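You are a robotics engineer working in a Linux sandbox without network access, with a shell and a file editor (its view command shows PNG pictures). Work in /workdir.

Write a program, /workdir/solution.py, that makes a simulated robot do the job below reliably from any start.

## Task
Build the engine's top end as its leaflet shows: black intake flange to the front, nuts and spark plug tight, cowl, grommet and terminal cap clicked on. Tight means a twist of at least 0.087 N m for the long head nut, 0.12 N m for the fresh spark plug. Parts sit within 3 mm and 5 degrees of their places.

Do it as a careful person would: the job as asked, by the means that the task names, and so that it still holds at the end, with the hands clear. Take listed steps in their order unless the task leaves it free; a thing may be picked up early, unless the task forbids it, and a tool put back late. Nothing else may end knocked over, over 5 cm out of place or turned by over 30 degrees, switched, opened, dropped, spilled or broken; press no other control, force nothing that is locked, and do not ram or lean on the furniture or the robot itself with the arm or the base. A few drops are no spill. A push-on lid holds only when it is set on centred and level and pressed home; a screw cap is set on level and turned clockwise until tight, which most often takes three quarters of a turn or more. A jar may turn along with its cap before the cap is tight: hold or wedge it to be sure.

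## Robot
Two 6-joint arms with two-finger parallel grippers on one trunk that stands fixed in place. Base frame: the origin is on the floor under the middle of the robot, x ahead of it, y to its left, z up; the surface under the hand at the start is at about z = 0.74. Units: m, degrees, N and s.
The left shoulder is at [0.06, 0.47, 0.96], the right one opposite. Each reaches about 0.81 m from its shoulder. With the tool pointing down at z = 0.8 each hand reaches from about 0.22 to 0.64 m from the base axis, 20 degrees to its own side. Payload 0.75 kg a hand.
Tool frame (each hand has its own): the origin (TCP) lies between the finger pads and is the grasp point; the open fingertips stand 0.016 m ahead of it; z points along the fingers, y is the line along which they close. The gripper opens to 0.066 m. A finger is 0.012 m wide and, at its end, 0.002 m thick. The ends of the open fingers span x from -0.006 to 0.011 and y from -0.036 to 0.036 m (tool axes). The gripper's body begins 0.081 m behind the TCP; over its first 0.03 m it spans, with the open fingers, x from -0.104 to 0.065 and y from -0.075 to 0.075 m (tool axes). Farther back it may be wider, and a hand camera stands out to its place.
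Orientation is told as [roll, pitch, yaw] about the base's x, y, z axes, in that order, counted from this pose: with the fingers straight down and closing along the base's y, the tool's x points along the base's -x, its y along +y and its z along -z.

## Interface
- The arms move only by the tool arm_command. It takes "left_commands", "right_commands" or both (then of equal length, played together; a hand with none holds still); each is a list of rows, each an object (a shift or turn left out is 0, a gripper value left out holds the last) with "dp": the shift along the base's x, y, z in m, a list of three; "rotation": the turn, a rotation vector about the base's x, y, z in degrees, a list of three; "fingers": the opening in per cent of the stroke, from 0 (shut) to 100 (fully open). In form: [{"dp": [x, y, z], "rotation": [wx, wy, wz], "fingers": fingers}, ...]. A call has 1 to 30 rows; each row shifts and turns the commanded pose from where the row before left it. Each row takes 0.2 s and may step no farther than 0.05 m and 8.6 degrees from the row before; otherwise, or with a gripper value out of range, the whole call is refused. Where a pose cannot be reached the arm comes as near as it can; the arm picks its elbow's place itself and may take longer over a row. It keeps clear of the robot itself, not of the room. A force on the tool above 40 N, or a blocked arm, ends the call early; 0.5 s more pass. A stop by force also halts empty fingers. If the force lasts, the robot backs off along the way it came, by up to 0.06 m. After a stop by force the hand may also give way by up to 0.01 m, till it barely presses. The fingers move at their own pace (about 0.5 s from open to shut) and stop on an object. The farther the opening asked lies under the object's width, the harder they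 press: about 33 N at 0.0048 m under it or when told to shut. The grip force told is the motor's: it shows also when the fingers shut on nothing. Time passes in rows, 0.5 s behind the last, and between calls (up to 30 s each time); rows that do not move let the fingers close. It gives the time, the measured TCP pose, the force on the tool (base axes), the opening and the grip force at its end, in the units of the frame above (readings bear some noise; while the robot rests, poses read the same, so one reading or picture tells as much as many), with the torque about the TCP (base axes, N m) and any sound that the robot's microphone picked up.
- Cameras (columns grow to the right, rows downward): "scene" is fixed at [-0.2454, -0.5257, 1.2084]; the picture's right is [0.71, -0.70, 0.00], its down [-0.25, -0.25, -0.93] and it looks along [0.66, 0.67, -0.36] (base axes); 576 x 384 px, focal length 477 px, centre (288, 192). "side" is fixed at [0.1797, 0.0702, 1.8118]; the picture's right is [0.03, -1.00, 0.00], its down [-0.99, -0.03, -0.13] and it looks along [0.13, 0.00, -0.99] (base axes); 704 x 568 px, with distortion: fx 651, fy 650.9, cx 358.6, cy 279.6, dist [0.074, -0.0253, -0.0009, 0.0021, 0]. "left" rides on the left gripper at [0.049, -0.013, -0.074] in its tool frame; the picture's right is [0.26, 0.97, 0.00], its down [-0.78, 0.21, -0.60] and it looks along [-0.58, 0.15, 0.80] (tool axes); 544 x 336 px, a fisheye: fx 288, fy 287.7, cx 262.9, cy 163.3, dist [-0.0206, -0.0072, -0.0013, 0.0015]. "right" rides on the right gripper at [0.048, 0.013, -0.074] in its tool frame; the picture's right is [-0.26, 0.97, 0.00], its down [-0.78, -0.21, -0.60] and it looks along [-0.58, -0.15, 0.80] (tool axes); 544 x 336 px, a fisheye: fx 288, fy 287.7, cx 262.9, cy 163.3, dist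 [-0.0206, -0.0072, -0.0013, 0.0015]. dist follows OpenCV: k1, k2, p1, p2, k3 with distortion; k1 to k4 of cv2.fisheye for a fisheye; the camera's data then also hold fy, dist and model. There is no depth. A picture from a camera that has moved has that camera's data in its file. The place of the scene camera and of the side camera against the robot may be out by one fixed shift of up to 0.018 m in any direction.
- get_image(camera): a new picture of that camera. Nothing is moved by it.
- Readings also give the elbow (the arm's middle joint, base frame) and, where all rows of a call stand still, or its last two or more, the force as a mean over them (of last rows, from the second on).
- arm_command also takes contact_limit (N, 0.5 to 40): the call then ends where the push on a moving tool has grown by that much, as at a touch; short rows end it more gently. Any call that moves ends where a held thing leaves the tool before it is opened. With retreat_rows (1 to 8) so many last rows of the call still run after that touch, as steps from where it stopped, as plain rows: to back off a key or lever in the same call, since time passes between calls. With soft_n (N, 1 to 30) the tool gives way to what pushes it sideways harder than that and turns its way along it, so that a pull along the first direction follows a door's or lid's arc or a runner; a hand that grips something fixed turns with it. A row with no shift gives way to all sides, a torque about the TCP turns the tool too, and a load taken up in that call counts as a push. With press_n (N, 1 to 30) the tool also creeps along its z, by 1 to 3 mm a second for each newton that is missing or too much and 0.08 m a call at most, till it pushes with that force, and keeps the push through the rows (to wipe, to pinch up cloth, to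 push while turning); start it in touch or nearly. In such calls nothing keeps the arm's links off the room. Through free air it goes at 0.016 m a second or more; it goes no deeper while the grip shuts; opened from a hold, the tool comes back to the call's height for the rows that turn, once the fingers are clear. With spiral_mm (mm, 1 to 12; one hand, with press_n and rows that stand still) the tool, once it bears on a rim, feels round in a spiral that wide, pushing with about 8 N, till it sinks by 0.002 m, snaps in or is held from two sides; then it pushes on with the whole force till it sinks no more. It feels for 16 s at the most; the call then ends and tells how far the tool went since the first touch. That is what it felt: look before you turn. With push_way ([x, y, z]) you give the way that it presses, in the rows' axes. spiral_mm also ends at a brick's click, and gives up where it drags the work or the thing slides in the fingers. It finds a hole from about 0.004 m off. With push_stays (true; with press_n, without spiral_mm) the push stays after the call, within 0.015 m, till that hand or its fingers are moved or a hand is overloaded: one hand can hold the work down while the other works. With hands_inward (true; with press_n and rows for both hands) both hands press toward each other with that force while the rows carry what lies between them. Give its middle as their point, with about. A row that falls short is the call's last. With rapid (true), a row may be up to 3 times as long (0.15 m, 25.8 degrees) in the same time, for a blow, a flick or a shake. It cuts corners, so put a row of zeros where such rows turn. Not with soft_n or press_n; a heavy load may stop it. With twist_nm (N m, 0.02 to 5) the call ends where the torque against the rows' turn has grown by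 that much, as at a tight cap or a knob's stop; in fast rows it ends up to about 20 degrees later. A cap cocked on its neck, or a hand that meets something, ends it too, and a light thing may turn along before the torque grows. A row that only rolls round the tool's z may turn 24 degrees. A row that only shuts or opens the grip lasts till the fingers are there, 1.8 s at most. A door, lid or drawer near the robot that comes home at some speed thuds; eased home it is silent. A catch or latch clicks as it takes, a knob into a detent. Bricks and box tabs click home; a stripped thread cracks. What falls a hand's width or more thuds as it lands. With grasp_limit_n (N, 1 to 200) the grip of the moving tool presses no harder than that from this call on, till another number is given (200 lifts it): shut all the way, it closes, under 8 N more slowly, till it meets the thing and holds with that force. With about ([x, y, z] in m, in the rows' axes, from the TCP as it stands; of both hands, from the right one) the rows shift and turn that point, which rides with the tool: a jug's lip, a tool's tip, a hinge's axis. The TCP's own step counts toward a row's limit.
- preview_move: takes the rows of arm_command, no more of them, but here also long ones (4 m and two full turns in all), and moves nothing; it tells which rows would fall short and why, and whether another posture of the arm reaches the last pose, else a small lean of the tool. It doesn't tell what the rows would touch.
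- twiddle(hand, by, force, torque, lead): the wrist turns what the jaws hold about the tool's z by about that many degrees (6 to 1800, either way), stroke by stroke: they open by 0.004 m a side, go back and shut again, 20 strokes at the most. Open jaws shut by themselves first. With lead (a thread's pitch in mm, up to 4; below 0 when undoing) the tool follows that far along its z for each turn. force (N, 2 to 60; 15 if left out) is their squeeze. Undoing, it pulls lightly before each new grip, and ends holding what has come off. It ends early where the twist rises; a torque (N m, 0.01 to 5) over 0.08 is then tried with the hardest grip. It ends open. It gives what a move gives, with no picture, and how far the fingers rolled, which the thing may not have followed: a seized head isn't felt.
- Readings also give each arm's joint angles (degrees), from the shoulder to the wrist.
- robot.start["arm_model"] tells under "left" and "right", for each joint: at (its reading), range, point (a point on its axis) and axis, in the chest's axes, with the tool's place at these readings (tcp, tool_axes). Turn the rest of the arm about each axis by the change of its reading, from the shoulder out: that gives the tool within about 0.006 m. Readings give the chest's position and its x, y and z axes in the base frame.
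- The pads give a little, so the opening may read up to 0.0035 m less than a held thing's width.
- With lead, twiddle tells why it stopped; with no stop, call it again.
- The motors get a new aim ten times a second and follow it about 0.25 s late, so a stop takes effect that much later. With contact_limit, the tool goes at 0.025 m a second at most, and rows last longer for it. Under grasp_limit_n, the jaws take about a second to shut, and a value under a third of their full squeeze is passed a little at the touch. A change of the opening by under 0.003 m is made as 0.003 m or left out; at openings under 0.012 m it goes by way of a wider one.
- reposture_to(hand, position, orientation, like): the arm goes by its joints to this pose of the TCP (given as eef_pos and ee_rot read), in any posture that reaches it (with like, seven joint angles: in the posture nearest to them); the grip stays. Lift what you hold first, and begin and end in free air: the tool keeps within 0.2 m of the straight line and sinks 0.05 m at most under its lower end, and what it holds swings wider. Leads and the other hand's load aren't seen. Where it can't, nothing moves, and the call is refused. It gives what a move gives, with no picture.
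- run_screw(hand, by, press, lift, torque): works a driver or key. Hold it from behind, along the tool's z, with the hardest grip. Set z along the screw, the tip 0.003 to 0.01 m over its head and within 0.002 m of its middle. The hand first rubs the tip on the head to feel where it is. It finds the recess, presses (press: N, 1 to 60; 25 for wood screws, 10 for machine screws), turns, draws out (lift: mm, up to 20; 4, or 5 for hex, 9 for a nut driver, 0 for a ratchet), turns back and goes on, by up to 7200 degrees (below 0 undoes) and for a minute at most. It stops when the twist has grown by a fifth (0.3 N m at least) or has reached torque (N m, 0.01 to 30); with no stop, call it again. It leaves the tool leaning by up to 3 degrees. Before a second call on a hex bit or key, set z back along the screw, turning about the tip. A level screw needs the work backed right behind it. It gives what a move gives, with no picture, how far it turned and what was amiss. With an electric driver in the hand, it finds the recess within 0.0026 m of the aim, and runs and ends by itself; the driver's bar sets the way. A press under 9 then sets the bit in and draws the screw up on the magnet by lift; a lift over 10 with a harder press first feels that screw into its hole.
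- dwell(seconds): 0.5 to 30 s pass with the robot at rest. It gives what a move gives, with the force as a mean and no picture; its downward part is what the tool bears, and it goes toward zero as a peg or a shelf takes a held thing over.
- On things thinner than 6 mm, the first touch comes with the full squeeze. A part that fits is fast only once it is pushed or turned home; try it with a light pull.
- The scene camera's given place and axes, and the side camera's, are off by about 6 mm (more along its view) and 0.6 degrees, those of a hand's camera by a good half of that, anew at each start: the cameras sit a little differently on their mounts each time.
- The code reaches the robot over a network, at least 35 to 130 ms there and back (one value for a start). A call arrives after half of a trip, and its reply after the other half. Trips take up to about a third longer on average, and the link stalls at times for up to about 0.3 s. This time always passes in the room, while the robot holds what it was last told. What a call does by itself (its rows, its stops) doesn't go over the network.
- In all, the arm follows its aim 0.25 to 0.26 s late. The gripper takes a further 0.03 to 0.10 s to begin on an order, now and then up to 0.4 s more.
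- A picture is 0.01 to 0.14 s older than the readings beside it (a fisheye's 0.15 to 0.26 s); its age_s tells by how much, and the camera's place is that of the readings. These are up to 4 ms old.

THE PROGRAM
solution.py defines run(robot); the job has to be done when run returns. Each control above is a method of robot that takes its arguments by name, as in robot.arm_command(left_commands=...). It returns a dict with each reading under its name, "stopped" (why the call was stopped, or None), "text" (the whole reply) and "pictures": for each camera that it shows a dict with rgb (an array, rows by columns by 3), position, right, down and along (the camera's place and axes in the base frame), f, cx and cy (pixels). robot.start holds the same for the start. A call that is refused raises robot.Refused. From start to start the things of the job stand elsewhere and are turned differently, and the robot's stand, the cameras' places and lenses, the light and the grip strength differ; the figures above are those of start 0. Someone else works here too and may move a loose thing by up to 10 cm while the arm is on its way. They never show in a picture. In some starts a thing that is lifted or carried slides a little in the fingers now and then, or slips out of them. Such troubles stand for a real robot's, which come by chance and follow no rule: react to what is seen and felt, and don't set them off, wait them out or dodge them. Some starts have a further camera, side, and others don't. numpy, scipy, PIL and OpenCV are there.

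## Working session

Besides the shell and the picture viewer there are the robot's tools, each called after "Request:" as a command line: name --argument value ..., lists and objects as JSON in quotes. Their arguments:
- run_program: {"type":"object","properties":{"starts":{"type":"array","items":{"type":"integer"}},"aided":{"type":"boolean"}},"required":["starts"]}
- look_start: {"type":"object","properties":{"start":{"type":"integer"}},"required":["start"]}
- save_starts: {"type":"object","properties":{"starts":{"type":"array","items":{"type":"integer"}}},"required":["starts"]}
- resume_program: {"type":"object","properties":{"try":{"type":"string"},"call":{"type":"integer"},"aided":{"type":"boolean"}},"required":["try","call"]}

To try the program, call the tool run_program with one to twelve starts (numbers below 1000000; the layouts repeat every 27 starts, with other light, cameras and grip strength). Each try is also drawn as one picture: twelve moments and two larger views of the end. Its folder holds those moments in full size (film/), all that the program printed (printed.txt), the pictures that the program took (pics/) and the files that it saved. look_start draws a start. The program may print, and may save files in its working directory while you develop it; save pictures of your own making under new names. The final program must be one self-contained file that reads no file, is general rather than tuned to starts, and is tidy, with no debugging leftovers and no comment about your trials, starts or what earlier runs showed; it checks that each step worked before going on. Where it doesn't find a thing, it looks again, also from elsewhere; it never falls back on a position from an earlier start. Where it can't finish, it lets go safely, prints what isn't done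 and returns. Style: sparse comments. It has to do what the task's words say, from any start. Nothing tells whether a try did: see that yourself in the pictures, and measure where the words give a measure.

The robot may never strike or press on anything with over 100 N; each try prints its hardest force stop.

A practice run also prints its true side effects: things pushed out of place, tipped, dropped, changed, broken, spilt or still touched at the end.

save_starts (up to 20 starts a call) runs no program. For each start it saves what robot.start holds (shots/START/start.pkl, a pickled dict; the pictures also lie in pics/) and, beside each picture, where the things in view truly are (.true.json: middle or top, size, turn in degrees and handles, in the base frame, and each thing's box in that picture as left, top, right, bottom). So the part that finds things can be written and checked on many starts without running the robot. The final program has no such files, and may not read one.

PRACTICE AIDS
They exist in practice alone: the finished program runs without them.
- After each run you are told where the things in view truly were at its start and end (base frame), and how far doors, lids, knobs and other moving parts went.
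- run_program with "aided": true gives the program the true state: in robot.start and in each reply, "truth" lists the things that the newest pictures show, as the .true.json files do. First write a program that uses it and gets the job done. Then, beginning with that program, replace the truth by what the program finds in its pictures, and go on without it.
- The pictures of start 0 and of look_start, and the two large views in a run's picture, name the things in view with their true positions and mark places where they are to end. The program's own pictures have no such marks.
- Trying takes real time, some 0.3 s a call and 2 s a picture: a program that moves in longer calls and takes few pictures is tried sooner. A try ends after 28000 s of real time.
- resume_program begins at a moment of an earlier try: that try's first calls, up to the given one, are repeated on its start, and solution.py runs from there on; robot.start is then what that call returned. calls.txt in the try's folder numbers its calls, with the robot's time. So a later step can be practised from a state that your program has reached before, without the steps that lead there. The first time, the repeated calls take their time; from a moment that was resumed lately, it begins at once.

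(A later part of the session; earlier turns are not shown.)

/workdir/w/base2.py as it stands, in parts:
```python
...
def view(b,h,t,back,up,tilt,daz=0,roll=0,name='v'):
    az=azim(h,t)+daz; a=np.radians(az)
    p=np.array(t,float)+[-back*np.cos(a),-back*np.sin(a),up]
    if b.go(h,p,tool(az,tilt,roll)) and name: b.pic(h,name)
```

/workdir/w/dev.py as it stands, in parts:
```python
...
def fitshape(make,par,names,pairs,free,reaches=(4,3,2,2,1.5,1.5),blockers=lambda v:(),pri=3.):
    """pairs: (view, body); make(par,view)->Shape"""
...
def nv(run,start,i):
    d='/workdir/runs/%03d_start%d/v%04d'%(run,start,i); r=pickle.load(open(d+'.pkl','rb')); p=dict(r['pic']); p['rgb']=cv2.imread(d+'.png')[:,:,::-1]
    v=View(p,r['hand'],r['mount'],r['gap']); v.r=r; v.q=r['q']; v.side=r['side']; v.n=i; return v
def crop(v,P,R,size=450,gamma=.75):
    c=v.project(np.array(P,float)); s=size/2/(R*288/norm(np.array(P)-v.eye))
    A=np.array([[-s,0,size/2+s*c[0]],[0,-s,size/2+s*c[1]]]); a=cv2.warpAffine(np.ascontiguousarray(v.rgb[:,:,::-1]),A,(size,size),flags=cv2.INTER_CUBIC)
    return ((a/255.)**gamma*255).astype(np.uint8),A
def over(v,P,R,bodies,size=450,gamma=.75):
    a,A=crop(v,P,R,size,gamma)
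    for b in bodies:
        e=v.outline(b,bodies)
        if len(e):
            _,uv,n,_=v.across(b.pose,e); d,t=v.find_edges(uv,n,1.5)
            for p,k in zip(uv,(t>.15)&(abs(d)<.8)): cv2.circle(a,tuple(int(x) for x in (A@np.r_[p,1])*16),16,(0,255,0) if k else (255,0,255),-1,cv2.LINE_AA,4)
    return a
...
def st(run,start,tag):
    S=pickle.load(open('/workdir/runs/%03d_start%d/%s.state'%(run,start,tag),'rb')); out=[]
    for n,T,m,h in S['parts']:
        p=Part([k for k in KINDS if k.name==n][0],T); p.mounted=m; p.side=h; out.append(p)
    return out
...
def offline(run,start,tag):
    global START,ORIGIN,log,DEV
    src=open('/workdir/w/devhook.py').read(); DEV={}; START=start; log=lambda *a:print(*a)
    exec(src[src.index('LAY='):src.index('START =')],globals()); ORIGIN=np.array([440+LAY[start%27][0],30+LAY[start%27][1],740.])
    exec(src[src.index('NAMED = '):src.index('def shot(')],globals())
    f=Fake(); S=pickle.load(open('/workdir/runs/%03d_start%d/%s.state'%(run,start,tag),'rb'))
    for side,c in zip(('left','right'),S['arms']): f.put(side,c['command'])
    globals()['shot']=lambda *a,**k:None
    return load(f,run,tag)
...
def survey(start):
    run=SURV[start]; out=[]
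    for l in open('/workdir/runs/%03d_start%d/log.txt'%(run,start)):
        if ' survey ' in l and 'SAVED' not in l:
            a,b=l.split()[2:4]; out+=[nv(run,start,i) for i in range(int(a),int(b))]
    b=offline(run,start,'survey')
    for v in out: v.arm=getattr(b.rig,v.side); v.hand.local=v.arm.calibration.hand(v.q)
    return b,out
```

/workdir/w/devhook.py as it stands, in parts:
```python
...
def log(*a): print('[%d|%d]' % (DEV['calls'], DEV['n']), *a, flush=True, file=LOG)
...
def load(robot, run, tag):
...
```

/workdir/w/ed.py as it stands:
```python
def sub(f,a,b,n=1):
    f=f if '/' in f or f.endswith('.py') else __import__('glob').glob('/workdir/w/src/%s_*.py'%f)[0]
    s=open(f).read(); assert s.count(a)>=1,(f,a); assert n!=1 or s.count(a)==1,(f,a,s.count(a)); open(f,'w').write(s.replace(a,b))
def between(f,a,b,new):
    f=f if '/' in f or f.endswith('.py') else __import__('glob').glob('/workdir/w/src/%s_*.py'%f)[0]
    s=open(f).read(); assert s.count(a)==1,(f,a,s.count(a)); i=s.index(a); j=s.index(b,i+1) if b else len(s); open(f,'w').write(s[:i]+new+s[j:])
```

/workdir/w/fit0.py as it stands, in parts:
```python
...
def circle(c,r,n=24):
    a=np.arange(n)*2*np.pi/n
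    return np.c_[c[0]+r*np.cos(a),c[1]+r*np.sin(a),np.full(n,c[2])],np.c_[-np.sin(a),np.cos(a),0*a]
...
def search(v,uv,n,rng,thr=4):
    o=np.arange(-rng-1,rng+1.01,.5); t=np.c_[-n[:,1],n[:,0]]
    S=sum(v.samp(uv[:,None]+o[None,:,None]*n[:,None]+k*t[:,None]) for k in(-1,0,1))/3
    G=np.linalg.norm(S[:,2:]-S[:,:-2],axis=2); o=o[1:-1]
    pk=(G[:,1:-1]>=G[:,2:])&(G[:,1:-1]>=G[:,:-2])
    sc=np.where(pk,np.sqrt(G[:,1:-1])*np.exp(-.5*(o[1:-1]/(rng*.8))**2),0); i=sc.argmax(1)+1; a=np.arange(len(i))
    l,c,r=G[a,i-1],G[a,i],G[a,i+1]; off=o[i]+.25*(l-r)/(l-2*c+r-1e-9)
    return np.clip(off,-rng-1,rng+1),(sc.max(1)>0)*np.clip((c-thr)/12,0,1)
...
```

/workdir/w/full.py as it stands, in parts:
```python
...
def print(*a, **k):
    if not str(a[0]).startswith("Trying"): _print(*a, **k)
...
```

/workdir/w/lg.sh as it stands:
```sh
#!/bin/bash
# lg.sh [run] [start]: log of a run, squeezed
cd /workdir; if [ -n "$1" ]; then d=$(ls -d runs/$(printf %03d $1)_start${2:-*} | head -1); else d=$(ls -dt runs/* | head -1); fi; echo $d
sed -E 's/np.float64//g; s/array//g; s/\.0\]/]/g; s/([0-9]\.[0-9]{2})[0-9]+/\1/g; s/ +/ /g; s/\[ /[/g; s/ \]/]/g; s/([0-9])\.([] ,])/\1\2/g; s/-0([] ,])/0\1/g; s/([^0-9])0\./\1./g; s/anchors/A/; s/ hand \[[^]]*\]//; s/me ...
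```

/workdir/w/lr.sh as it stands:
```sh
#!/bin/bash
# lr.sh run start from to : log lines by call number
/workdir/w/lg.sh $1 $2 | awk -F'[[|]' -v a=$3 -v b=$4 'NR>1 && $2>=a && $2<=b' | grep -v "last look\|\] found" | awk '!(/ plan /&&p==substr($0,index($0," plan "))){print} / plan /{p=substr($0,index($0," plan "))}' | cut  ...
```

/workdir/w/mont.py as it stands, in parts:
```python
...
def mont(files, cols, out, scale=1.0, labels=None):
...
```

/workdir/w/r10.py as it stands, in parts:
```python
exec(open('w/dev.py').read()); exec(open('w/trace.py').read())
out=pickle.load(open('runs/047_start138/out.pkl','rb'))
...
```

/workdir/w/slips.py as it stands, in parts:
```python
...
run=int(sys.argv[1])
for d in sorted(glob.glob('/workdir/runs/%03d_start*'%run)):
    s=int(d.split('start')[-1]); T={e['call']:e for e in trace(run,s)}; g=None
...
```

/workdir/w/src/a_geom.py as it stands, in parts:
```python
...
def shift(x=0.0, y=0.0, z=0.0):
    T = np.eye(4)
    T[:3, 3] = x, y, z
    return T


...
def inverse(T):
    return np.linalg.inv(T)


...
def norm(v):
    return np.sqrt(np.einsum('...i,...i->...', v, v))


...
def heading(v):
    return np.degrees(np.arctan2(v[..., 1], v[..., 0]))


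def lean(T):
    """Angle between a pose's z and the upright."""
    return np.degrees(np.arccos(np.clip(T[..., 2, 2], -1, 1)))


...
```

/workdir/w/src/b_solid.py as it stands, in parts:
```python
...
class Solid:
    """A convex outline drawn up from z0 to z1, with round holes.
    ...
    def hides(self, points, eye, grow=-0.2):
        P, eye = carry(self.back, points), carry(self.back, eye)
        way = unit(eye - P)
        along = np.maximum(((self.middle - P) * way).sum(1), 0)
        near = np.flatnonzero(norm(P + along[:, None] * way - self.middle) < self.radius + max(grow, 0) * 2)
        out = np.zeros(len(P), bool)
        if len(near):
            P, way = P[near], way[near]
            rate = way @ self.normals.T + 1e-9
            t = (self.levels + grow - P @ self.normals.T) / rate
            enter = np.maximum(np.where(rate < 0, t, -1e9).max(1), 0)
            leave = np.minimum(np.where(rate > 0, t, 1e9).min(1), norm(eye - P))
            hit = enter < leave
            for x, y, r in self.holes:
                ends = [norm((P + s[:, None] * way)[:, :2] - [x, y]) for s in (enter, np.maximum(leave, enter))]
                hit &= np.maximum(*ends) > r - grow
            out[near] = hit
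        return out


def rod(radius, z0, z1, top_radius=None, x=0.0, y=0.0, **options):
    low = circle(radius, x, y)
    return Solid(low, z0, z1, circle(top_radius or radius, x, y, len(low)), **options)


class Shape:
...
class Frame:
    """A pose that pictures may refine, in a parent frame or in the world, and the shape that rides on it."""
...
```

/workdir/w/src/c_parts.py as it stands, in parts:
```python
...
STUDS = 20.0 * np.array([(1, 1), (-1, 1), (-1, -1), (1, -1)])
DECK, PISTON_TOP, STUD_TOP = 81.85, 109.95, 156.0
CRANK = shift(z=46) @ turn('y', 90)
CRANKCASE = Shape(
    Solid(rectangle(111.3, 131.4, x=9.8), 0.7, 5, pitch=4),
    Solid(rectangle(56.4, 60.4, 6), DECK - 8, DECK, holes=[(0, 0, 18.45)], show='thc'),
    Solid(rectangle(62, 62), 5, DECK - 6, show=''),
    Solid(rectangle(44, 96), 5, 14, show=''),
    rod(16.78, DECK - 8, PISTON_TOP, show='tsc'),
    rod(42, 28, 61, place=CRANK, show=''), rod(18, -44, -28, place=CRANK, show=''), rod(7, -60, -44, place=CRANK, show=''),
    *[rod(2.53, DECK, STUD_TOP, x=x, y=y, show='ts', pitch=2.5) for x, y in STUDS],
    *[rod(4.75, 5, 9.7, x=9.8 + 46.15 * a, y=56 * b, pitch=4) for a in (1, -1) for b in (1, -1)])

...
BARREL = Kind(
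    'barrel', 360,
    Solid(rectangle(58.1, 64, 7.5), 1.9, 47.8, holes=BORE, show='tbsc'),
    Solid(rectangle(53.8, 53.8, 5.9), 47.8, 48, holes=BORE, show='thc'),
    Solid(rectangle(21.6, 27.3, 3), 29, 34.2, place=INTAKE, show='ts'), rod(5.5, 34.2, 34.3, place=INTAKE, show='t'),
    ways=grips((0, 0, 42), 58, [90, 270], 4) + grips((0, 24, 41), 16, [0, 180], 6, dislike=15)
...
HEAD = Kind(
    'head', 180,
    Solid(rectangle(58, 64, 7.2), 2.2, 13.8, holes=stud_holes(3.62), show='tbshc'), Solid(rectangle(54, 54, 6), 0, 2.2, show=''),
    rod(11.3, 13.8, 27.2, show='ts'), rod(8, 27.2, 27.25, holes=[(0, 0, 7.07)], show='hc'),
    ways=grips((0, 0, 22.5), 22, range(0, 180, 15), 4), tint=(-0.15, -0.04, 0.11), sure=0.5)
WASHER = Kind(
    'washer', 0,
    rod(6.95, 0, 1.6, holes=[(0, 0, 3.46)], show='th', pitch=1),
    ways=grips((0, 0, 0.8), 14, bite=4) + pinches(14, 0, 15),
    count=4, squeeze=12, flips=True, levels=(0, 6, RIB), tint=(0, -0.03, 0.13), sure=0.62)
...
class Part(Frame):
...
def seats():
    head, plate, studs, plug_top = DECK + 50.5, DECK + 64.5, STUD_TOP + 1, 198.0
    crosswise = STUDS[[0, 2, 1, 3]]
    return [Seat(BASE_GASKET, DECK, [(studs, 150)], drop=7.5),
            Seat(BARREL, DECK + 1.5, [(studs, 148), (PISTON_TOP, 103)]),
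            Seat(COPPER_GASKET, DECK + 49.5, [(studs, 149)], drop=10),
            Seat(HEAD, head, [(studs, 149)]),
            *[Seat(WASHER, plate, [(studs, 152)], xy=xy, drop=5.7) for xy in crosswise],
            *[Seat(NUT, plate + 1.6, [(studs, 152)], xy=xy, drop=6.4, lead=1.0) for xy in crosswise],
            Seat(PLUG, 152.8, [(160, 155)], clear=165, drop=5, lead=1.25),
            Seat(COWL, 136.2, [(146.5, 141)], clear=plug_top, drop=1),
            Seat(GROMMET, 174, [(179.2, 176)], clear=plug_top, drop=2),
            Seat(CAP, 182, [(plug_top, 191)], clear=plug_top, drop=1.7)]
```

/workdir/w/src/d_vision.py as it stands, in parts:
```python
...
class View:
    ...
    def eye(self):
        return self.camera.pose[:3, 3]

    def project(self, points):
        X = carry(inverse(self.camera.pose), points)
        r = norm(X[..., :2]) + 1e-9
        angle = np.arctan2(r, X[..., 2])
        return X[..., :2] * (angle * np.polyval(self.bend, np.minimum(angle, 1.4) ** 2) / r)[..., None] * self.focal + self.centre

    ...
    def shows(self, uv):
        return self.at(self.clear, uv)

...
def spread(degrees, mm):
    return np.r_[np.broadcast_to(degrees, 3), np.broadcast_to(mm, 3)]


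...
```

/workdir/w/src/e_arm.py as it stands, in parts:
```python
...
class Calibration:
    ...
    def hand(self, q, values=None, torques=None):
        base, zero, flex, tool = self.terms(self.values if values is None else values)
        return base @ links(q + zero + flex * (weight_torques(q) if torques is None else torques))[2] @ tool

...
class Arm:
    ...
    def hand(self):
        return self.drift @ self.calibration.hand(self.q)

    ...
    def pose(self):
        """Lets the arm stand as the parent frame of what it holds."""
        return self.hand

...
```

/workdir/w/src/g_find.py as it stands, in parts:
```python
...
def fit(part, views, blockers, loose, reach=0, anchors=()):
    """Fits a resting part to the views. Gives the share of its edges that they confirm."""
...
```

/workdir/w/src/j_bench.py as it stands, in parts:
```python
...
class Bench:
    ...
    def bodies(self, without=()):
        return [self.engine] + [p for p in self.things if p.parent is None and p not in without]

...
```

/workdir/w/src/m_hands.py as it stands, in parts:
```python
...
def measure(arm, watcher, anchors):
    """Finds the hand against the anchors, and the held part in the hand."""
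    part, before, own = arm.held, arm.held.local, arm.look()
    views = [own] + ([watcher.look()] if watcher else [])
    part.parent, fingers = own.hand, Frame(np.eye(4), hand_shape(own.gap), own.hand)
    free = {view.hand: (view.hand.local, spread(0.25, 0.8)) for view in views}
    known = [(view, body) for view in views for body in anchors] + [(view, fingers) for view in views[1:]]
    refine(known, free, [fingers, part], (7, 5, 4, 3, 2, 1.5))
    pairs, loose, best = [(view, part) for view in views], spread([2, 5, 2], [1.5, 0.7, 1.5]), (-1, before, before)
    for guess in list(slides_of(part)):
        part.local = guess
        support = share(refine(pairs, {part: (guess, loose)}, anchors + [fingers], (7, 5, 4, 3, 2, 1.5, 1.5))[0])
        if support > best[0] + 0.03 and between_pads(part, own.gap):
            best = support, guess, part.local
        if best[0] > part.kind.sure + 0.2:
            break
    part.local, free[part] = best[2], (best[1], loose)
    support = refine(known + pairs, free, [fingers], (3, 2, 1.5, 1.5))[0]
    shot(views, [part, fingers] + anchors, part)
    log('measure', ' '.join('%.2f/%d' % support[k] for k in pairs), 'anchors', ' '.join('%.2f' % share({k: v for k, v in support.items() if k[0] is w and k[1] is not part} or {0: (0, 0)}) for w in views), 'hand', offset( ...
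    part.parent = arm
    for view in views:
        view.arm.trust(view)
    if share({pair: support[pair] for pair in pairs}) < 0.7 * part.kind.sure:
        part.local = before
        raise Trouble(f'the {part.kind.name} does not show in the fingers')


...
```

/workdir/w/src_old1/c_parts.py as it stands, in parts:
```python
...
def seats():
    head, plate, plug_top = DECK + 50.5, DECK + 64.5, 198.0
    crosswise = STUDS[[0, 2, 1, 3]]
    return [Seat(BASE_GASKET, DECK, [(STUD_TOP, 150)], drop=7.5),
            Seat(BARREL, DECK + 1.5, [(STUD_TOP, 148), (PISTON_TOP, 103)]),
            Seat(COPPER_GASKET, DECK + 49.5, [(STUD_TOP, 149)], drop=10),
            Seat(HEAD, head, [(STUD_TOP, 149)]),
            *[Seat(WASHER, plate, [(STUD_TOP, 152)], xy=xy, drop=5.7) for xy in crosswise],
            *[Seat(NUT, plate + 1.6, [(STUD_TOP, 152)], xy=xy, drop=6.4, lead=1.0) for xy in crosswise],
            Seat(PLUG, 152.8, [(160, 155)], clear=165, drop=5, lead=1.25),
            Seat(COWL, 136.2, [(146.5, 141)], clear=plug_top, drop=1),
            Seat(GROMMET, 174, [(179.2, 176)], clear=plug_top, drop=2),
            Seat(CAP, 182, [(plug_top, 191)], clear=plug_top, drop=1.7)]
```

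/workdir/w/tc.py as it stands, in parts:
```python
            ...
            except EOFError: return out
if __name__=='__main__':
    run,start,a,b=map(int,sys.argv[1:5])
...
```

```bash
cd /workdir; cat > w/w1.py <<'E'
exec(open('w/dev.py').read())
import re
cv2.setNumThreads(1)
src=open('w/devhook.py').read(); exec(src[src.index('LAY='):src.index('START =')])
def cases(run):
    for d in sorted(glob.glob('runs/%03d_start*'%run)):
        s=int(d.split('start')[-1])
        for l in open(d+'/log.txt'):
            m=re.match(r'\[\d+\|(\d+)\] examine washer \w+ \[\(.*TRUE\[(.*?)\].*tilt (\d+)',l)
            if m and int(m[3]) in (0,180): yield s,int(m[1]),np.array(m[2].split(),float)
if __name__=='__main__':
  C=[(49,)+c for c in cases(49)]
  D=[(s,[nv(r,s,n-2),nv(r,s,n-1),nv(r,s,n)],t) for r,s,n,t in C]
  print(len(D))
  for show in 'th','tbh','tbhc','thc':
    WASHER.shape=Shape(rod(6.95,0,1.6,holes=[(0,0,3.46)],show=show,pitch=1)); E={}
    for s,V,t in D:
        z=min((0,6,15),key=lambda z:abs(z+.8-t[2])); p=Part(WASHER,shift(t[0]+.7,t[1]-.7,z)); H=[v.hand.local for v in V]
        sup=fit(p,V,[],spread(3,[2,2,1]))
        for v,h in zip(V,H): v.hand.local=h
        E.setdefault(s,[]).append(np.r_[p.pose[:3,3]-[t[0],t[1],z],lean(p.pose),sup])
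    print(show)
    for s,e in E.items(): print('  ',s,len(e),np.mean(e,0),np.std(e,0)[:3],'min sup %.2f'%np.min(e,0)[4])
E
OMP_NUM_THREADS=1 python w/w1.py
```

```text
67
th
   162 21 [-0.54 -0.41 -0.08  0.86  0.74] [0.82 0.34 0.36] min sup 0.10
   164 6 [-0.75 -0.27 -0.17  1.03  0.89] [0.27 0.2  0.2 ] min sup 0.75
   167 9 [-0.81 -0.38  0.04  0.8   0.89] [0.24 0.28 0.45] min sup 0.65
   170 10 [-0.37 -0.17  0.55  0.82  0.91] [0.2  0.21 0.14] min sup 0.87
   179 21 [-0.3  -0.08  0.59  1.12  0.87] [0.14 0.17 0.13] min sup 0.78
tbh
   162 21 [-0.4  -0.28 -0.33  2.33  0.7 ] [0.78 0.34 0.51] min sup 0.09
   164 6 [-0.65 -0.06 -0.43  1.91  0.85] [0.21 0.25 0.23] min sup 0.72
   167 9 [-0.78 -0.16 -0.31  2.82  0.86] [0.23 0.26 0.29] min sup 0.64
   170 10 [-0.27 -0.09  0.4   2.14  0.88] [0.19 0.22 0.14] min sup 0.78
   179 21 [-0.16 -0.13  0.44  0.98  0.88] [0.26 0.26 0.2 ] min sup 0.76
tbhc
   162 21 [-0.34 -0.35 -0.31  1.58  0.67] [0.88 0.31 0.55] min sup 0.19
   164 6 [-0.63 -0.19 -0.38  0.85  0.79] [0.18 0.23 0.22] min sup 0.67
   167 9 [-0.83 -0.3  -0.14  0.67  0.85] [0.22 0.24 0.16] min sup 0.68
   170 10 [-0.35 -0.17  0.47  1.36  0.83] [0.18 0.2  0.1 ] min sup 0.76
   179 21 [-0.19 -0.19  0.43  0.73  0.8 ] [0.22 0.22 0.24] min sup 0.70
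thc
   162 21 [-0.45 -0.48 -0.02  1.57  0.72] [0.83 0.27 0.49] min sup 0.16
   164 6 [-0.73 -0.34 -0.12  1.12  0.89] [0.26 0.23 0.29] min sup 0.71
   167 9 [-0.85 -0.44  0.15  0.92  0.93] [0.21 0.26 0.2 ] min sup 0.76
   170 10 [-0.42 -0.28  0.73  1.84  0.89] [0.2  0.2  0.12] min sup 0.82
   179 21 [-0.31 -0.17  0.57  1.61  0.82] [0.13 0.19 0.2 ] min sup 0.76
```

```bash
cd /workdir; python - <<'E'
import sys; sys.path.insert(0,'w')
from ed import *
sub('b','''            leave = np.minimum(np.where(rate > 0, t, 1e9).min(1), norm(eye - P))
            hit = enter < leave
''','''            leave = np.where(rate > 0, t, 1e9).min(1)
            hit = (enter < leave) & (leave < norm(eye - P))
''')
E
cat > w/w2.py <<'E'
exec(open('w/dev.py').read())
import re
cv2.setNumThreads(1)
def mcases(run,name):
    for d in sorted(glob.glob('runs/%03d_start*'%run)):
        s=int(d.split('start')[-1]); seq=[]; kind=None
        for l in list(open(d+'/log.txt'))+['[0|0] === deliver 0 x t=']:
            m=re.match(r'\[(\d+)\|(\d+)\] (.*)',l)
            if not m: continue
            if '=== deliver' in l:
                if seq and kind==name: yield run,s,tag,way,seq
                tag='c'+m[1]; kind=re.search(r'deliver \d+ (.*) t=',l)[1]; seq=[]
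            elif m[3].startswith('plan'): way=int(re.search(r'way (\d+)',l)[1])
            elif re.match(r'measure \S+ \S+ anchors',m[3]) and 'TRUE' in l:
                seq.append((int(m[2])-2,np.array(re.search(r'TRUE\[(.*?)\]',l)[1].split(),float),float(l.split()[-1])))
class FA:
    def __init__(s): s.held=None
    def look(s): s.v.arm=s; return s.v
    def trust(s,v): s.pose=v.hand.local
    def reading(s,n): return np.zeros(3)
L=[]; log=lambda *a:L.append(a); error_of=lambda p:''
IM=[]
def shot(views,bodies,part): 
    if KEEP: IM.extend(over(v,part.middle,part.kind.radius+13,bodies,300) for v in views)
KEEP=False
def evaluate(C,kind,verbose=False):
    E=[]
    for run,s,tag,way,seq in C:
        stack=[Frame(np.eye(4),CRANKCASE)]+[p for p in st(run,s,tag) if p.mounted]
        a,w=FA(),FA(); a.held=p=Part(kind,inverse(kind.tools[way]))
        for n,t,tilt in seq:
            a.v,w.v=nv(run,s,n),nv(run,s,n+1); bad=0
            try: measure(a,w,stack)
            except Trouble: bad=1
            e=p.middle-t; tilt=min(tilt,180-tilt); E.append(np.r_[s,n,e,lean(p.pose)-tilt,tilt,bad])
            if verbose and (norm(e[:2])>1.5 or abs(e[2])>1.8 or bad): print(s,n,e.round(1),'lean %.0f/%.0f'%(lean(p.pose),tilt),L[-1][1],'BAD'*bad)
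    E=np.array(E); r=norm(E[:,2:4])
    print(len(E),'xy rms %.2f med %.2f >1.5: %d'%(np.sqrt((r**2).mean()),np.median(r),(r>1.5).sum()),'z %.2f sd %.2f'%(E[:,4].mean(),E[:,4].std()),'lean rms %.1f'%np.sqrt((E[:,5]**2).mean()),'bad',E[:,7].sum())
    return E
if __name__=='__main__':
    C=list(mcases(49,'washer'))
    for show in 'th','tbh','tbhc','thc':
        WASHER.shape=Shape(rod(6.95,0,1.6,holes=[(0,0,3.46)],show=show,pitch=1)); print(show,end=' '); evaluate(C,WASHER)
E
time OMP_NUM_THREADS=1 python w/w2.py
```

```text
th 76 xy rms 2.37 med 1.69 >1.5: 43 z -0.87 sd 1.80 lean rms 9.3 bad 6.0
tbh 76 xy rms 1.54 med 1.01 >1.5: 25 z -0.41 sd 0.71 lean rms 6.1 bad 5.0
tbhc 76 xy rms 1.60 med 0.88 >1.5: 26 z -0.57 sd 0.82 lean rms 8.4 bad 7.0
thc 76 xy rms 1.98 med 1.42 >1.5: 34 z -1.09 sd 1.15 lean rms 10.0 bad 3.0
real	2m21.019s
user	2m18.737s
sys	0m1.011s
```

```bash
cd /workdir; cat > w/w3.py <<'E'
__name__='x'; exec(open('w/w2.py').read())
C=list(mcases(49,'washer'))
WASHER.shape=Shape(rod(6.95,0,1.6,holes=[(0,0,3.46)],show='tbhc',pitch=1)); KEEP=True
E=evaluate(C,WASHER,True)
pickle.dump((E,IM),open('/tmp/w3.pkl','wb'))
E
OMP_NUM_THREADS=1 python w/w3.py
```

```text
162 109 [ 0.1  2.4 -0.2] lean 1/0 0.76/54 0.59/61 
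162 111 [0.5 2.2 0.2] lean 1/1 0.72/54 0.62/60 
162 113 [-0.3  2.6 -0.4] lean 12/15 0.84/55 0.47/60 
162 132 [ 0.3  1.7 -0.6] lean 1/1 0.68/56 0.52/67 
162 134 [ 0.6  1.8 -0.7] lean 2/2 0.84/58 0.60/67 
162 136 [-0.   2.6 -0.4] lean 14/15 0.71/59 0.55/66 
162 213 [0.3 2.3 0.3] lean 3/2 0.72/65 0.36/69 
162 218 [-0.2  2.4 -0.4] lean 3/0 0.59/66 0.40/72 
162 226 [ 0.3  2.9 -0.6] lean 0/1 0.69/65 0.42/74 
162 228 [-0.   2.7 -0.2] lean 2/2 0.74/65 0.50/74 
164 128 [-2.4 -2.5 -0.2] lean 0/2 0.39/54 0.42/64 BAD
164 148 [ 1.   0.9 -2.9] lean 7/2 0.64/44 0.28/36 
167 153 [ 1.6  1.5 -2.5] lean 23/19 0.68/56 0.60/53 
170 117 [-2.9 -3.5 -0.4] lean 0/1 0.54/52 0.32/62 BAD
170 119 [-1.5 -2.1 -1.3] lean 3/1 0.41/54 0.47/62 
170 121 [-0.2 -2.6 -1.4] lean 6/6 0.49/45 0.61/59 
170 128 [-0.2 -1.6 -1.5] lean 11/1 0.64/53 0.50/62 
170 139 [ 0.2 -1.6 -0.8] lean 2/3 0.79/61 0.43/65 
170 143 [ 0.7 -1.5 -2.8] lean 1/33 0.34/47 0.41/49 BAD
170 162 [-0.4 -1.7 -0.4] lean 3/2 0.77/69 0.35/60 
170 164 [ 0.9 -1.7 -0.7] lean 1/1 0.75/69 0.34/68 
170 166 [ 1.6  0.2 -2.2] lean 4/45 0.38/56 0.36/33 BAD
170 168 [ 2.7  1.5 -0.6] lean 45/24 0.32/53 0.41/32 BAD
170 170 [ 2.8  2.  -2.4] lean 25/39 0.30/53 0.25/28 BAD
170 172 [ 1.8  2.  -1.5] lean 34/31 0.38/64 0.35/34 BAD
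179 149 [1.2 2.3 1. ] lean 3/1 0.49/57 0.54/63 
179 151 [0.4 2.  0.9] lean 5/3 0.37/57 0.62/63 
76 xy rms 1.60 med 0.88 >1.5: 26 z -0.57 sd 0.82 lean rms 8.4 bad 7.0
```

```bash
cd /workdir; cat > w/w4.py <<'E'
__name__='x'; exec(open('w/w2.py').read())
C=[c[:4]+(c[4][:1],) for c in mcases(49,'washer') if (c[1],c[4][0][0]) in ((162,109),(170,162),(179,149))]
WASHER.shape=Shape(rod(6.95,0,1.6,holes=[(0,0,3.46)],show='tbhc',pitch=1))
def shot(views,bodies,part): IM.extend(over(v,[0,0,150],52,bodies,500) for v in views); print([(b.kind.name,b.pose[:3,3].round(1),round(heading(b.pose[:,0]),1)) for b in bodies[3:]])
evaluate(C,WASHER,True)
for l in L: print(*l)
mont([IM[i] for i in (0,2,4,1,3,5)],3,'w/m.png',1)
E
OMP_NUM_THREADS=1 python w/w4.py; for s in 162 170 179; do w/lg.sh 49 $s | grep "check [bch]"; done
```

```text
[('barrel', array([-0.7,  1.7, 83.4]), np.float64(0.1)), ('base gasket', array([ 0.5, -0.8, 81.8]), np.float64(179.9)), ('copper gasket', array([  0.1,   0.3, 131.4]), np.float64(-179.8)), ('head', array([  0.3,   1.8, 132.4]), np.float64(179.2))]
162 109 [ 0.1  2.4 -0.2] lean 1/0 0.76/54 0.59/61 
[('barrel', array([ 0.2, -0.8, 83.4]), np.float64(-0.0)), ('base gasket', array([-0.2, -0.7, 81.8]), np.float64(-179.8)), ('copper gasket', array([  0.6,   0.6, 131.4]), np.float64(-179.9)), ('head', array([  0.2,  -1.7, 132.4]), np.float64(180.0)), ('washer', array([ 19.6,  18.9, 146.4]), np.float64(44.7))]
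170 162 [-0.4 -1.7 -0.4] lean 3/2 0.77/69 0.35/60 
[('barrel', array([-0.3,  0.5, 83.4]), np.float64(0.1)), ('base gasket', array([ 0.5, -0.1, 81.8]), np.float64(-0.7)), ('copper gasket', array([ -0.8,   0.5, 131.4]), np.float64(-0.4)), ('head', array([ -0. ,  -0.4, 132.4]), np.float64(-179.6)), ('washer', array([ 20. ,  20.2, 146.4]), np.float64(44.4))]
179 149 [1.2 2.3 1. ] lean 3/1 0.49/57 0.54/63 
3 xy rms 2.29 med 2.45 >1.5: 3 z 0.16 sd 0.62 lean rms 1.3 bad 0.0
measure 0.76/54 0.59/61 anchors 0.49 0.72 hand [-0.2  0.2 -0.3 -0.8  1.6  0.3] grip [-0.6 -0.1  0.3  1.2 -0.2 -0.3] at [ 19.1  20.4 170. ] lean 0.7 gap 12.5 F [0. 0. 0.] 
measure 0.77/69 0.35/60 anchors 0.63 0.64 hand [ 0.5 -0.2  0.5 -0.6 -2.4 -0.3] grip [-1.8  2.9  0.7  1.  -0.2  0.2] at [-19.4 -21.7 170.8] lean 3.1 gap 12.3 F [0. 0. 0.] 
measure 0.49/57 0.54/63 anchors 0.68 0.72 hand [-0.2  0.2 -0.1 -0.4  0.1 -0.2] grip [-2.1  0.6  1.5 -0.5  0.5  0.5] at [-19.8 -18.7 171.2] lean 2.8 gap 13.5 F [0. 0. 0.] 
[258|60] check base gasket .64 [.5 -.8 .1] lean .9 yaw 180 TRUE[0 -1 83] err[.5 .2 -.3] tilt 0
[332|78] check barrel .66 [-.7 1.7 -.2] lean .6 TRUE[-4 1 108] err[.4 .5 -.9] yaw 0 tilt 0
[389|91] check copper gasket .71 [.1 .3 -.1] lean .6 yaw -180 TRUE[0 -1 132] err[.1 1.3 -.2] yaw -90 tilt 0
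[456|106] check head .61 [.3 1.8 .4] lean 1.3 yaw 179 TRUE[1 0 147] err[-.7 2.1 -.7] yaw -1 tilt 0
[253|60] check base gasket .68 [-.2 -.7 .2] lean .5 yaw -180 TRUE[0 -1 83] err[-.2 .3 -.2] tilt 0
[330|76] check barrel .54 [.2 -.8 -.1] lean 1.1 TRUE[-3 0 108] err[-.1 -.5 -.8] yaw 0 tilt 0
[389|89] check copper gasket .65 [.6 .6 1.3] lean .6 yaw -180 TRUE[0 0 132] err[.6 .6 1.1] tilt 0
[451|102] check head .65 [.2 -1.7 .2] lean .6 yaw 180 TRUE[1 0 147] err[-.9 -1.6 -.8] yaw -1 tilt 0
[262|60] check base gasket .71 [.5 -.1 -.4] lean .8 yaw -1 TRUE[0 0 83] err[.5 -.1 -.8] yaw -1 tilt 0
[453|91] check barrel .64 [-.3 .5 .3] lean .6 TRUE[-4 0 108] err[.6 .3 -.4] yaw 0 tilt 0
[511|104] check copper gasket .59 [-.8 .5 .3] lean .8 TRUE[-1 0 132] err[.2 .5 .1] yaw 0 tilt 0
[573|117] check head .64 [0 -.4 .5] lean .4 yaw -180 TRUE[0 -1 147] err[-.1 .6 -.5] tilt 0
```

View /workdir/w/m.png

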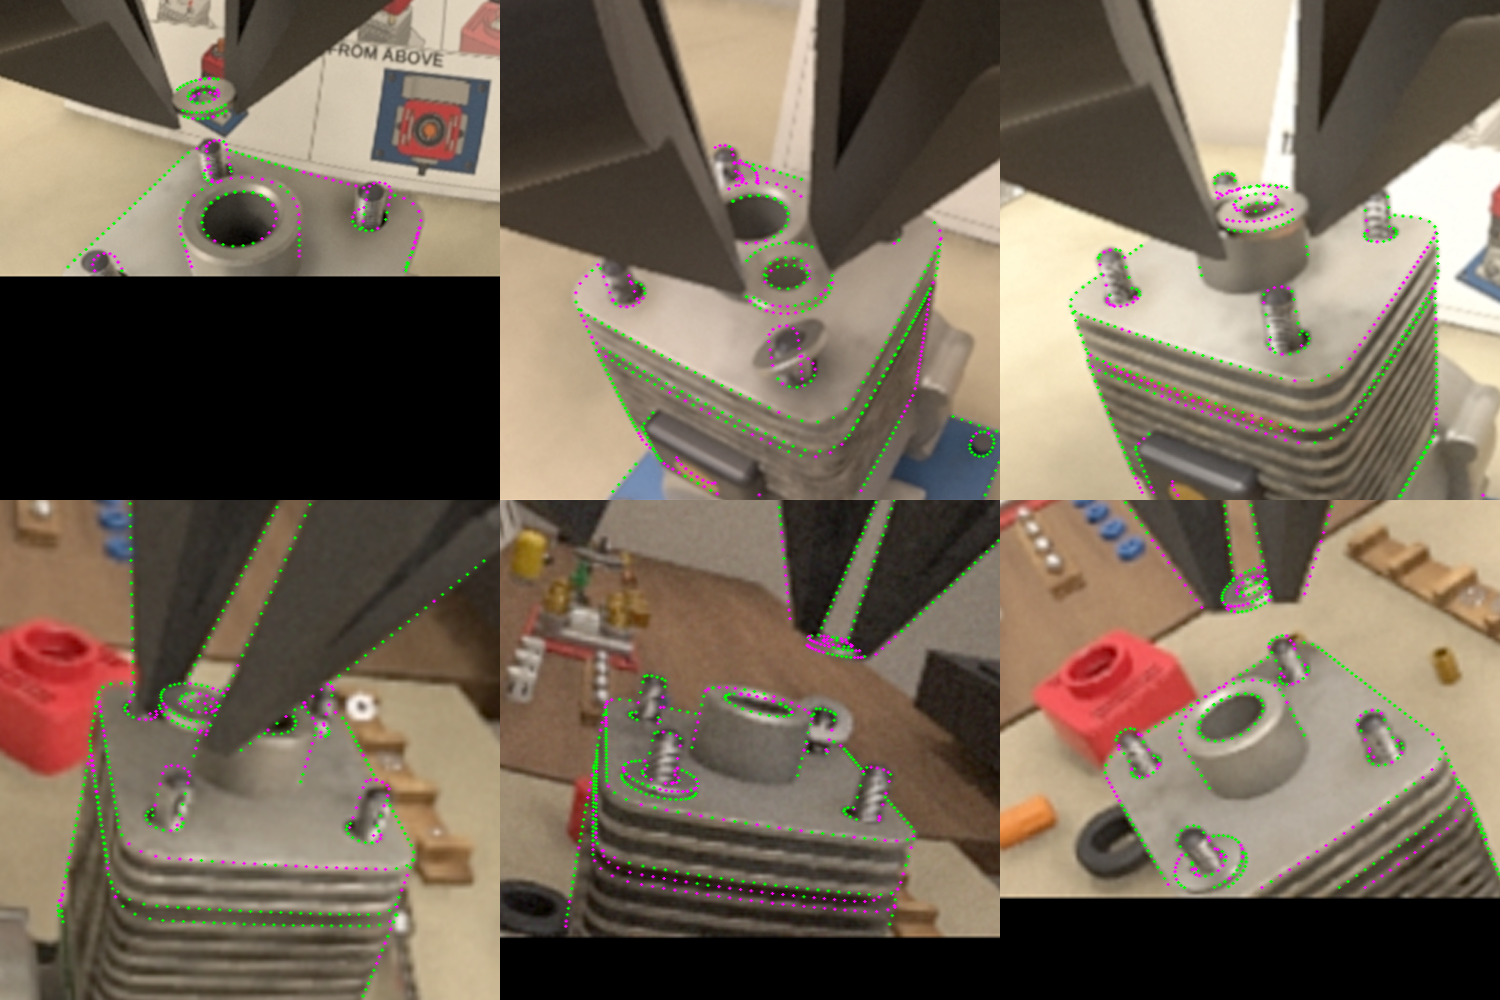

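```bash
cd /workdir; cat > w/w5.py <<'E'
__name__='x'; exec(open('w/w2.py').read())
ims=[]
for s,n in (162,109),(170,162),(179,149),(179,150),(167,131),(164,128),(167,155),(170,163):
    v=nv(49,s,n)
    k=[P for P in np.c_[STUDS,[152]*4] if v.shows(v.project(P[None]))[0]]
    k.sort(key=lambda P:norm(P-v.eye))
    for P in k[:2]: ims.append(crop(v,P,10,240,.8)[0])
mont(ims,6,'w/m.png',1)
E
OMP_NUM_THREADS=1 python w/w5.py
```

```text
(no output)
```

View /workdir/w/m.png

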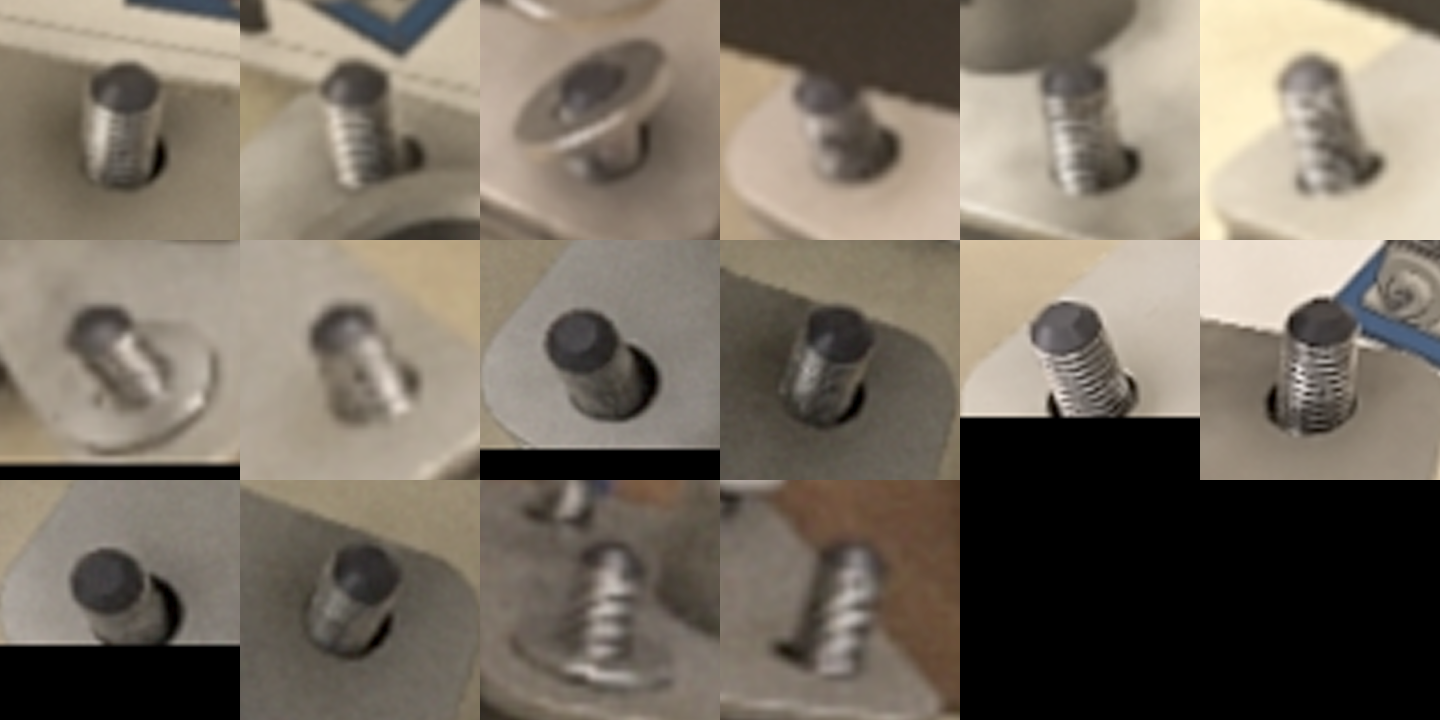

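```bash
cd /workdir; cat > w/w6.py <<'E'
__name__='x'; exec(open('w/w2.py').read())
REST=[s for s in CRANKCASE.solids if s.z1!=STUD_TOP]
def make(p,v=None):
    return Shape(*REST,*[Solid(circle(p['r'],x,y,12),DECK,150+0*p['zb'],show='s',pitch=2.5) for x,y in STUDS],*[Solid(circle(2.7,x,y,12),150,p['zb'],show='') for x,y in STUDS],
      *[Solid(circle(p['rb'],x,y,24),p['zb'],p['zt'],circle(p['rt'],x,y,24),show='tbs',pitch=.8) for x,y in STUDS])
par=dict(r=2.6,rb=2.9,zb=155.,zt=157.,rt=1.5)
for starts in (162,164),(167,170),(173,179):
    pairs=[]; free={}
    for s in starts:
        S=pickle.load(open(sorted(glob.glob('runs/049_start%d/c*.state'%s),key=os.path.getmtime)[0],'rb'))
        for i in range(40):
            v=nv(49,s,i); c=S['arms'][v.side=='right']
            for q,T,_ in c['sights']:
                if abs(q-v.q).max()<1e-6 and norm(T[:3,3]-[0,0,156])<150:
                    v.hand.local=T; pairs.append((v,Frame(np.eye(4)))); free[v.hand]=(T,spread(.5,2))
    print(len(pairs),end=' '); fitshape(make,dict(par),list(par),pairs,free,reaches=(2,2,1.5,1.5,1.5,1.5))
E
OMP_NUM_THREADS=1 python w/w6.py
```

```text
39 r=2.59(0.01) rb=2.72(0.01) zb=155.48(0.03) zt=156.66(0.09) rt=1.77(0.09) | med 0.177 sup 0.85
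40 r=2.55(0.01) rb=2.70(0.01) zb=155.52(0.03) zt=156.53(0.08) rt=1.90(0.09) | med 0.177 sup 0.85
39 r=2.57(0.01) rb=2.70(0.01) zb=155.58(0.03) zt=156.73(0.07) rt=1.76(0.08) | med 0.174 sup 0.84
```

```bash
cd /workdir; python - <<'E'
import sys; sys.path.insert(0,'w')
from ed import *
sub('c','''    *[rod(2.53, DECK, STUD_TOP, x=x, y=y, show='ts', pitch=2.5) for x, y in STUDS],
''','''    *[rod(2.57, DECK, STUD_TOP - 1.4, x=x, y=y, show='s', pitch=2.5) for x, y in STUDS],
    *[rod(2.75, STUD_TOP - 1.4, STUD_TOP, 1.6, x=x, y=y, pitch=0.4) for x, y in STUDS],
''')
sub('c','109.95, 156.0','109.95, 156.9')
sub('c','''    head, plate, studs, plug_top = DECK + 50.5, DECK + 64.5, STUD_TOP + 1, 198.0''','''    head, plate, plug_top = DECK + 50.5, DECK + 64.5, 198.0''')
sub('c','[(studs, ','[(STUD_TOP, ',0)
sub('c',"holes=[(0, 0, 3.46)], show='th'","holes=[(0, 0, 3.46)], show='tbhc'")
sub('c','[(160, 155)], clear=165','[(161.7, 155)], clear=165')
sub('m','''    free = {view.hand: (view.hand.local, spread(0.25, 0.8)) for view in views}
    known =''','''    free = {view.hand: (view.hand.local, spread(0.25, 0.8)) for view in views}
    if FREE: free.update({body: (body.local, spread([0.01, 0.01, 0.3], [0.3, 0.3, 0.01])) for body in anchors[1:] if body.kind in (BARREL, HEAD)})
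    known =''')
E
cat > w/w3.py <<'E'
__name__='x'; exec(open('w/w2.py').read())
C=list(mcases(49,'washer')); FREE=int(sys.argv[1]); KEEP=True
E=evaluate(C,WASHER,FREE)
for s in np.unique(E[:,0]): print(s,np.median(E[E[:,0]==s,2:5],0))
pickle.dump((E,IM),open('/tmp/w3%d.pkl'%FREE,'wb'))
E
export OMP_NUM_THREADS=1; python w/w3.py 0 >/tmp/a0 & python w/w3.py 1; wait; cat /tmp/a0
```

```text
162 113 [ 0.2  1.5 -1. ] lean 16/15 0.57/51 0.45/55 
164 128 [-0.9 -1.6 -0.9] lean 1/2 0.41/54 0.47/60 
164 148 [ 3.2  2.4 -2.1] lean 37/2 0.53/38 0.40/55 
170 143 [ 1.2 -0.  -2.6] lean 0/33 0.37/35 0.30/37 BAD
170 166 [ 1.8  1.4 -1.8] lean 3/45 0.44/57 0.25/32 BAD
170 168 [ 2.5  1.7 -0.4] lean 44/24 0.34/50 0.42/33 BAD
170 170 [ 2.8  1.5 -2.4] lean 25/39 0.34/53 0.21/28 BAD
170 172 [ 1.4  1.8 -1.1] lean 34/31 0.42/59 0.30/37 BAD
179 149 [1.1 1.6 1.1] lean 3/1 0.51/57 0.56/63 
76 xy rms 1.06 med 0.57 >1.5: 8 z -0.34 sd 0.75 lean rms 9.1 bad 5.0
162.0 [ 0.41  0.05 -0.27]
164.0 [ 0.41  0.38 -0.47]
167.0 [ 0.08 -0.24 -0.47]
170.0 [ 0.61  0.02 -0.4 ]
179.0 [0.17 0.17 0.38]
76 xy rms 1.23 med 0.62 >1.5: 17 z -0.39 sd 0.80 lean rms 8.2 bad 5.0
162.0 [ 0.27  0.36 -0.43]
164.0 [ 0.13 -0.33 -0.52]
167.0 [ 0.02  0.08 -0.48]
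170.0 [ 0.34 -0.32 -0.69]
179.0 [0.24 0.33 0.38]
```

```bash
cd /workdir; cat > w/w7.py <<'E'
import pickle,sys; sys.path.insert(0,'w')
from mont import mont
E,IM=pickle.load(open('/tmp/w31.pkl','rb')); want=[tuple(map(int,a.split(':'))) for a in sys.argv[1:]]
mont([IM[2*i+k] for i,e in enumerate(E) if (e[0],e[1]) in want for k in (0,1)],4,'w/m.png',1,['%d %d'%(e[0],e[1]+k) for e in E if (e[0],e[1]) in want for k in (0,1)])
E
python w/w7.py 164:128 164:146 164:148 170:141 170:143 179:149; w/lr.sh 49 164 800 820; w/lr.sh 49 170 750 778
```

```text
[806|148] hover [.1 0 -.2 -.4 0 4.7]
[810|150] M .50/20 .42/26 A .68 .69 grip [-1.4 3.3 .5 -.7 .3 .5] at [-19.2 -19 151.8] lean 3.2 gap 12.6 F [1 2 8] TRUE[-20 -20 152] err[.9 1 .6] tilt 2
[818|152] check washer .43 [-.4 -.5 .7] lean .5 yaw 45 TRUE[-20 -20 148] err[-.4 -.5 -.2] tilt 0
[818|152] TROUBLE the washer is not on its seat
[818|152] === deliver 5 washer t=1019 real 1362
[818|152] plan washer right cost 63 direct 63 pick 63 way 32 w 14 tilt 24 
[752|143] M .71/28 .55/31 A .55 .62 grip [.8 3.1 -.2 .1 0 -.4] at [-19.9 -20.5 155.3] lean 2.8 gap 13.4 F [6 6 2] TRUE[-20 -19 157] err[.1 -1.4 -.9] tilt 5
[764|143] hover [-.1 -.3 .1 .2 .1 5.8]
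[768|145] M .42/24 .52/27 A .61 .63 grip [1.6 2.5 -.6 -.4 .1 -1.1] at [-19.4 -20.4 152.7] lean 3.0 gap 12.6 F [-3 -4 2] TRUE[-20 -19 155] err[.6 -1.4 -1.5] tilt 33
[776|147] check washer .34 [.2 -1.1 .7] lean .6 yaw 45 TRUE[-20 -20 154] err[.2 -1.1 -6.2] tilt 35
[776|147] TROUBLE the washer is not on its seat
[776|147] === deliver 5 washer t=944 real 1161
[776|147] plan washer right cost 54 direct 54 pick 47 way 25 w 14 tilt 18 
```

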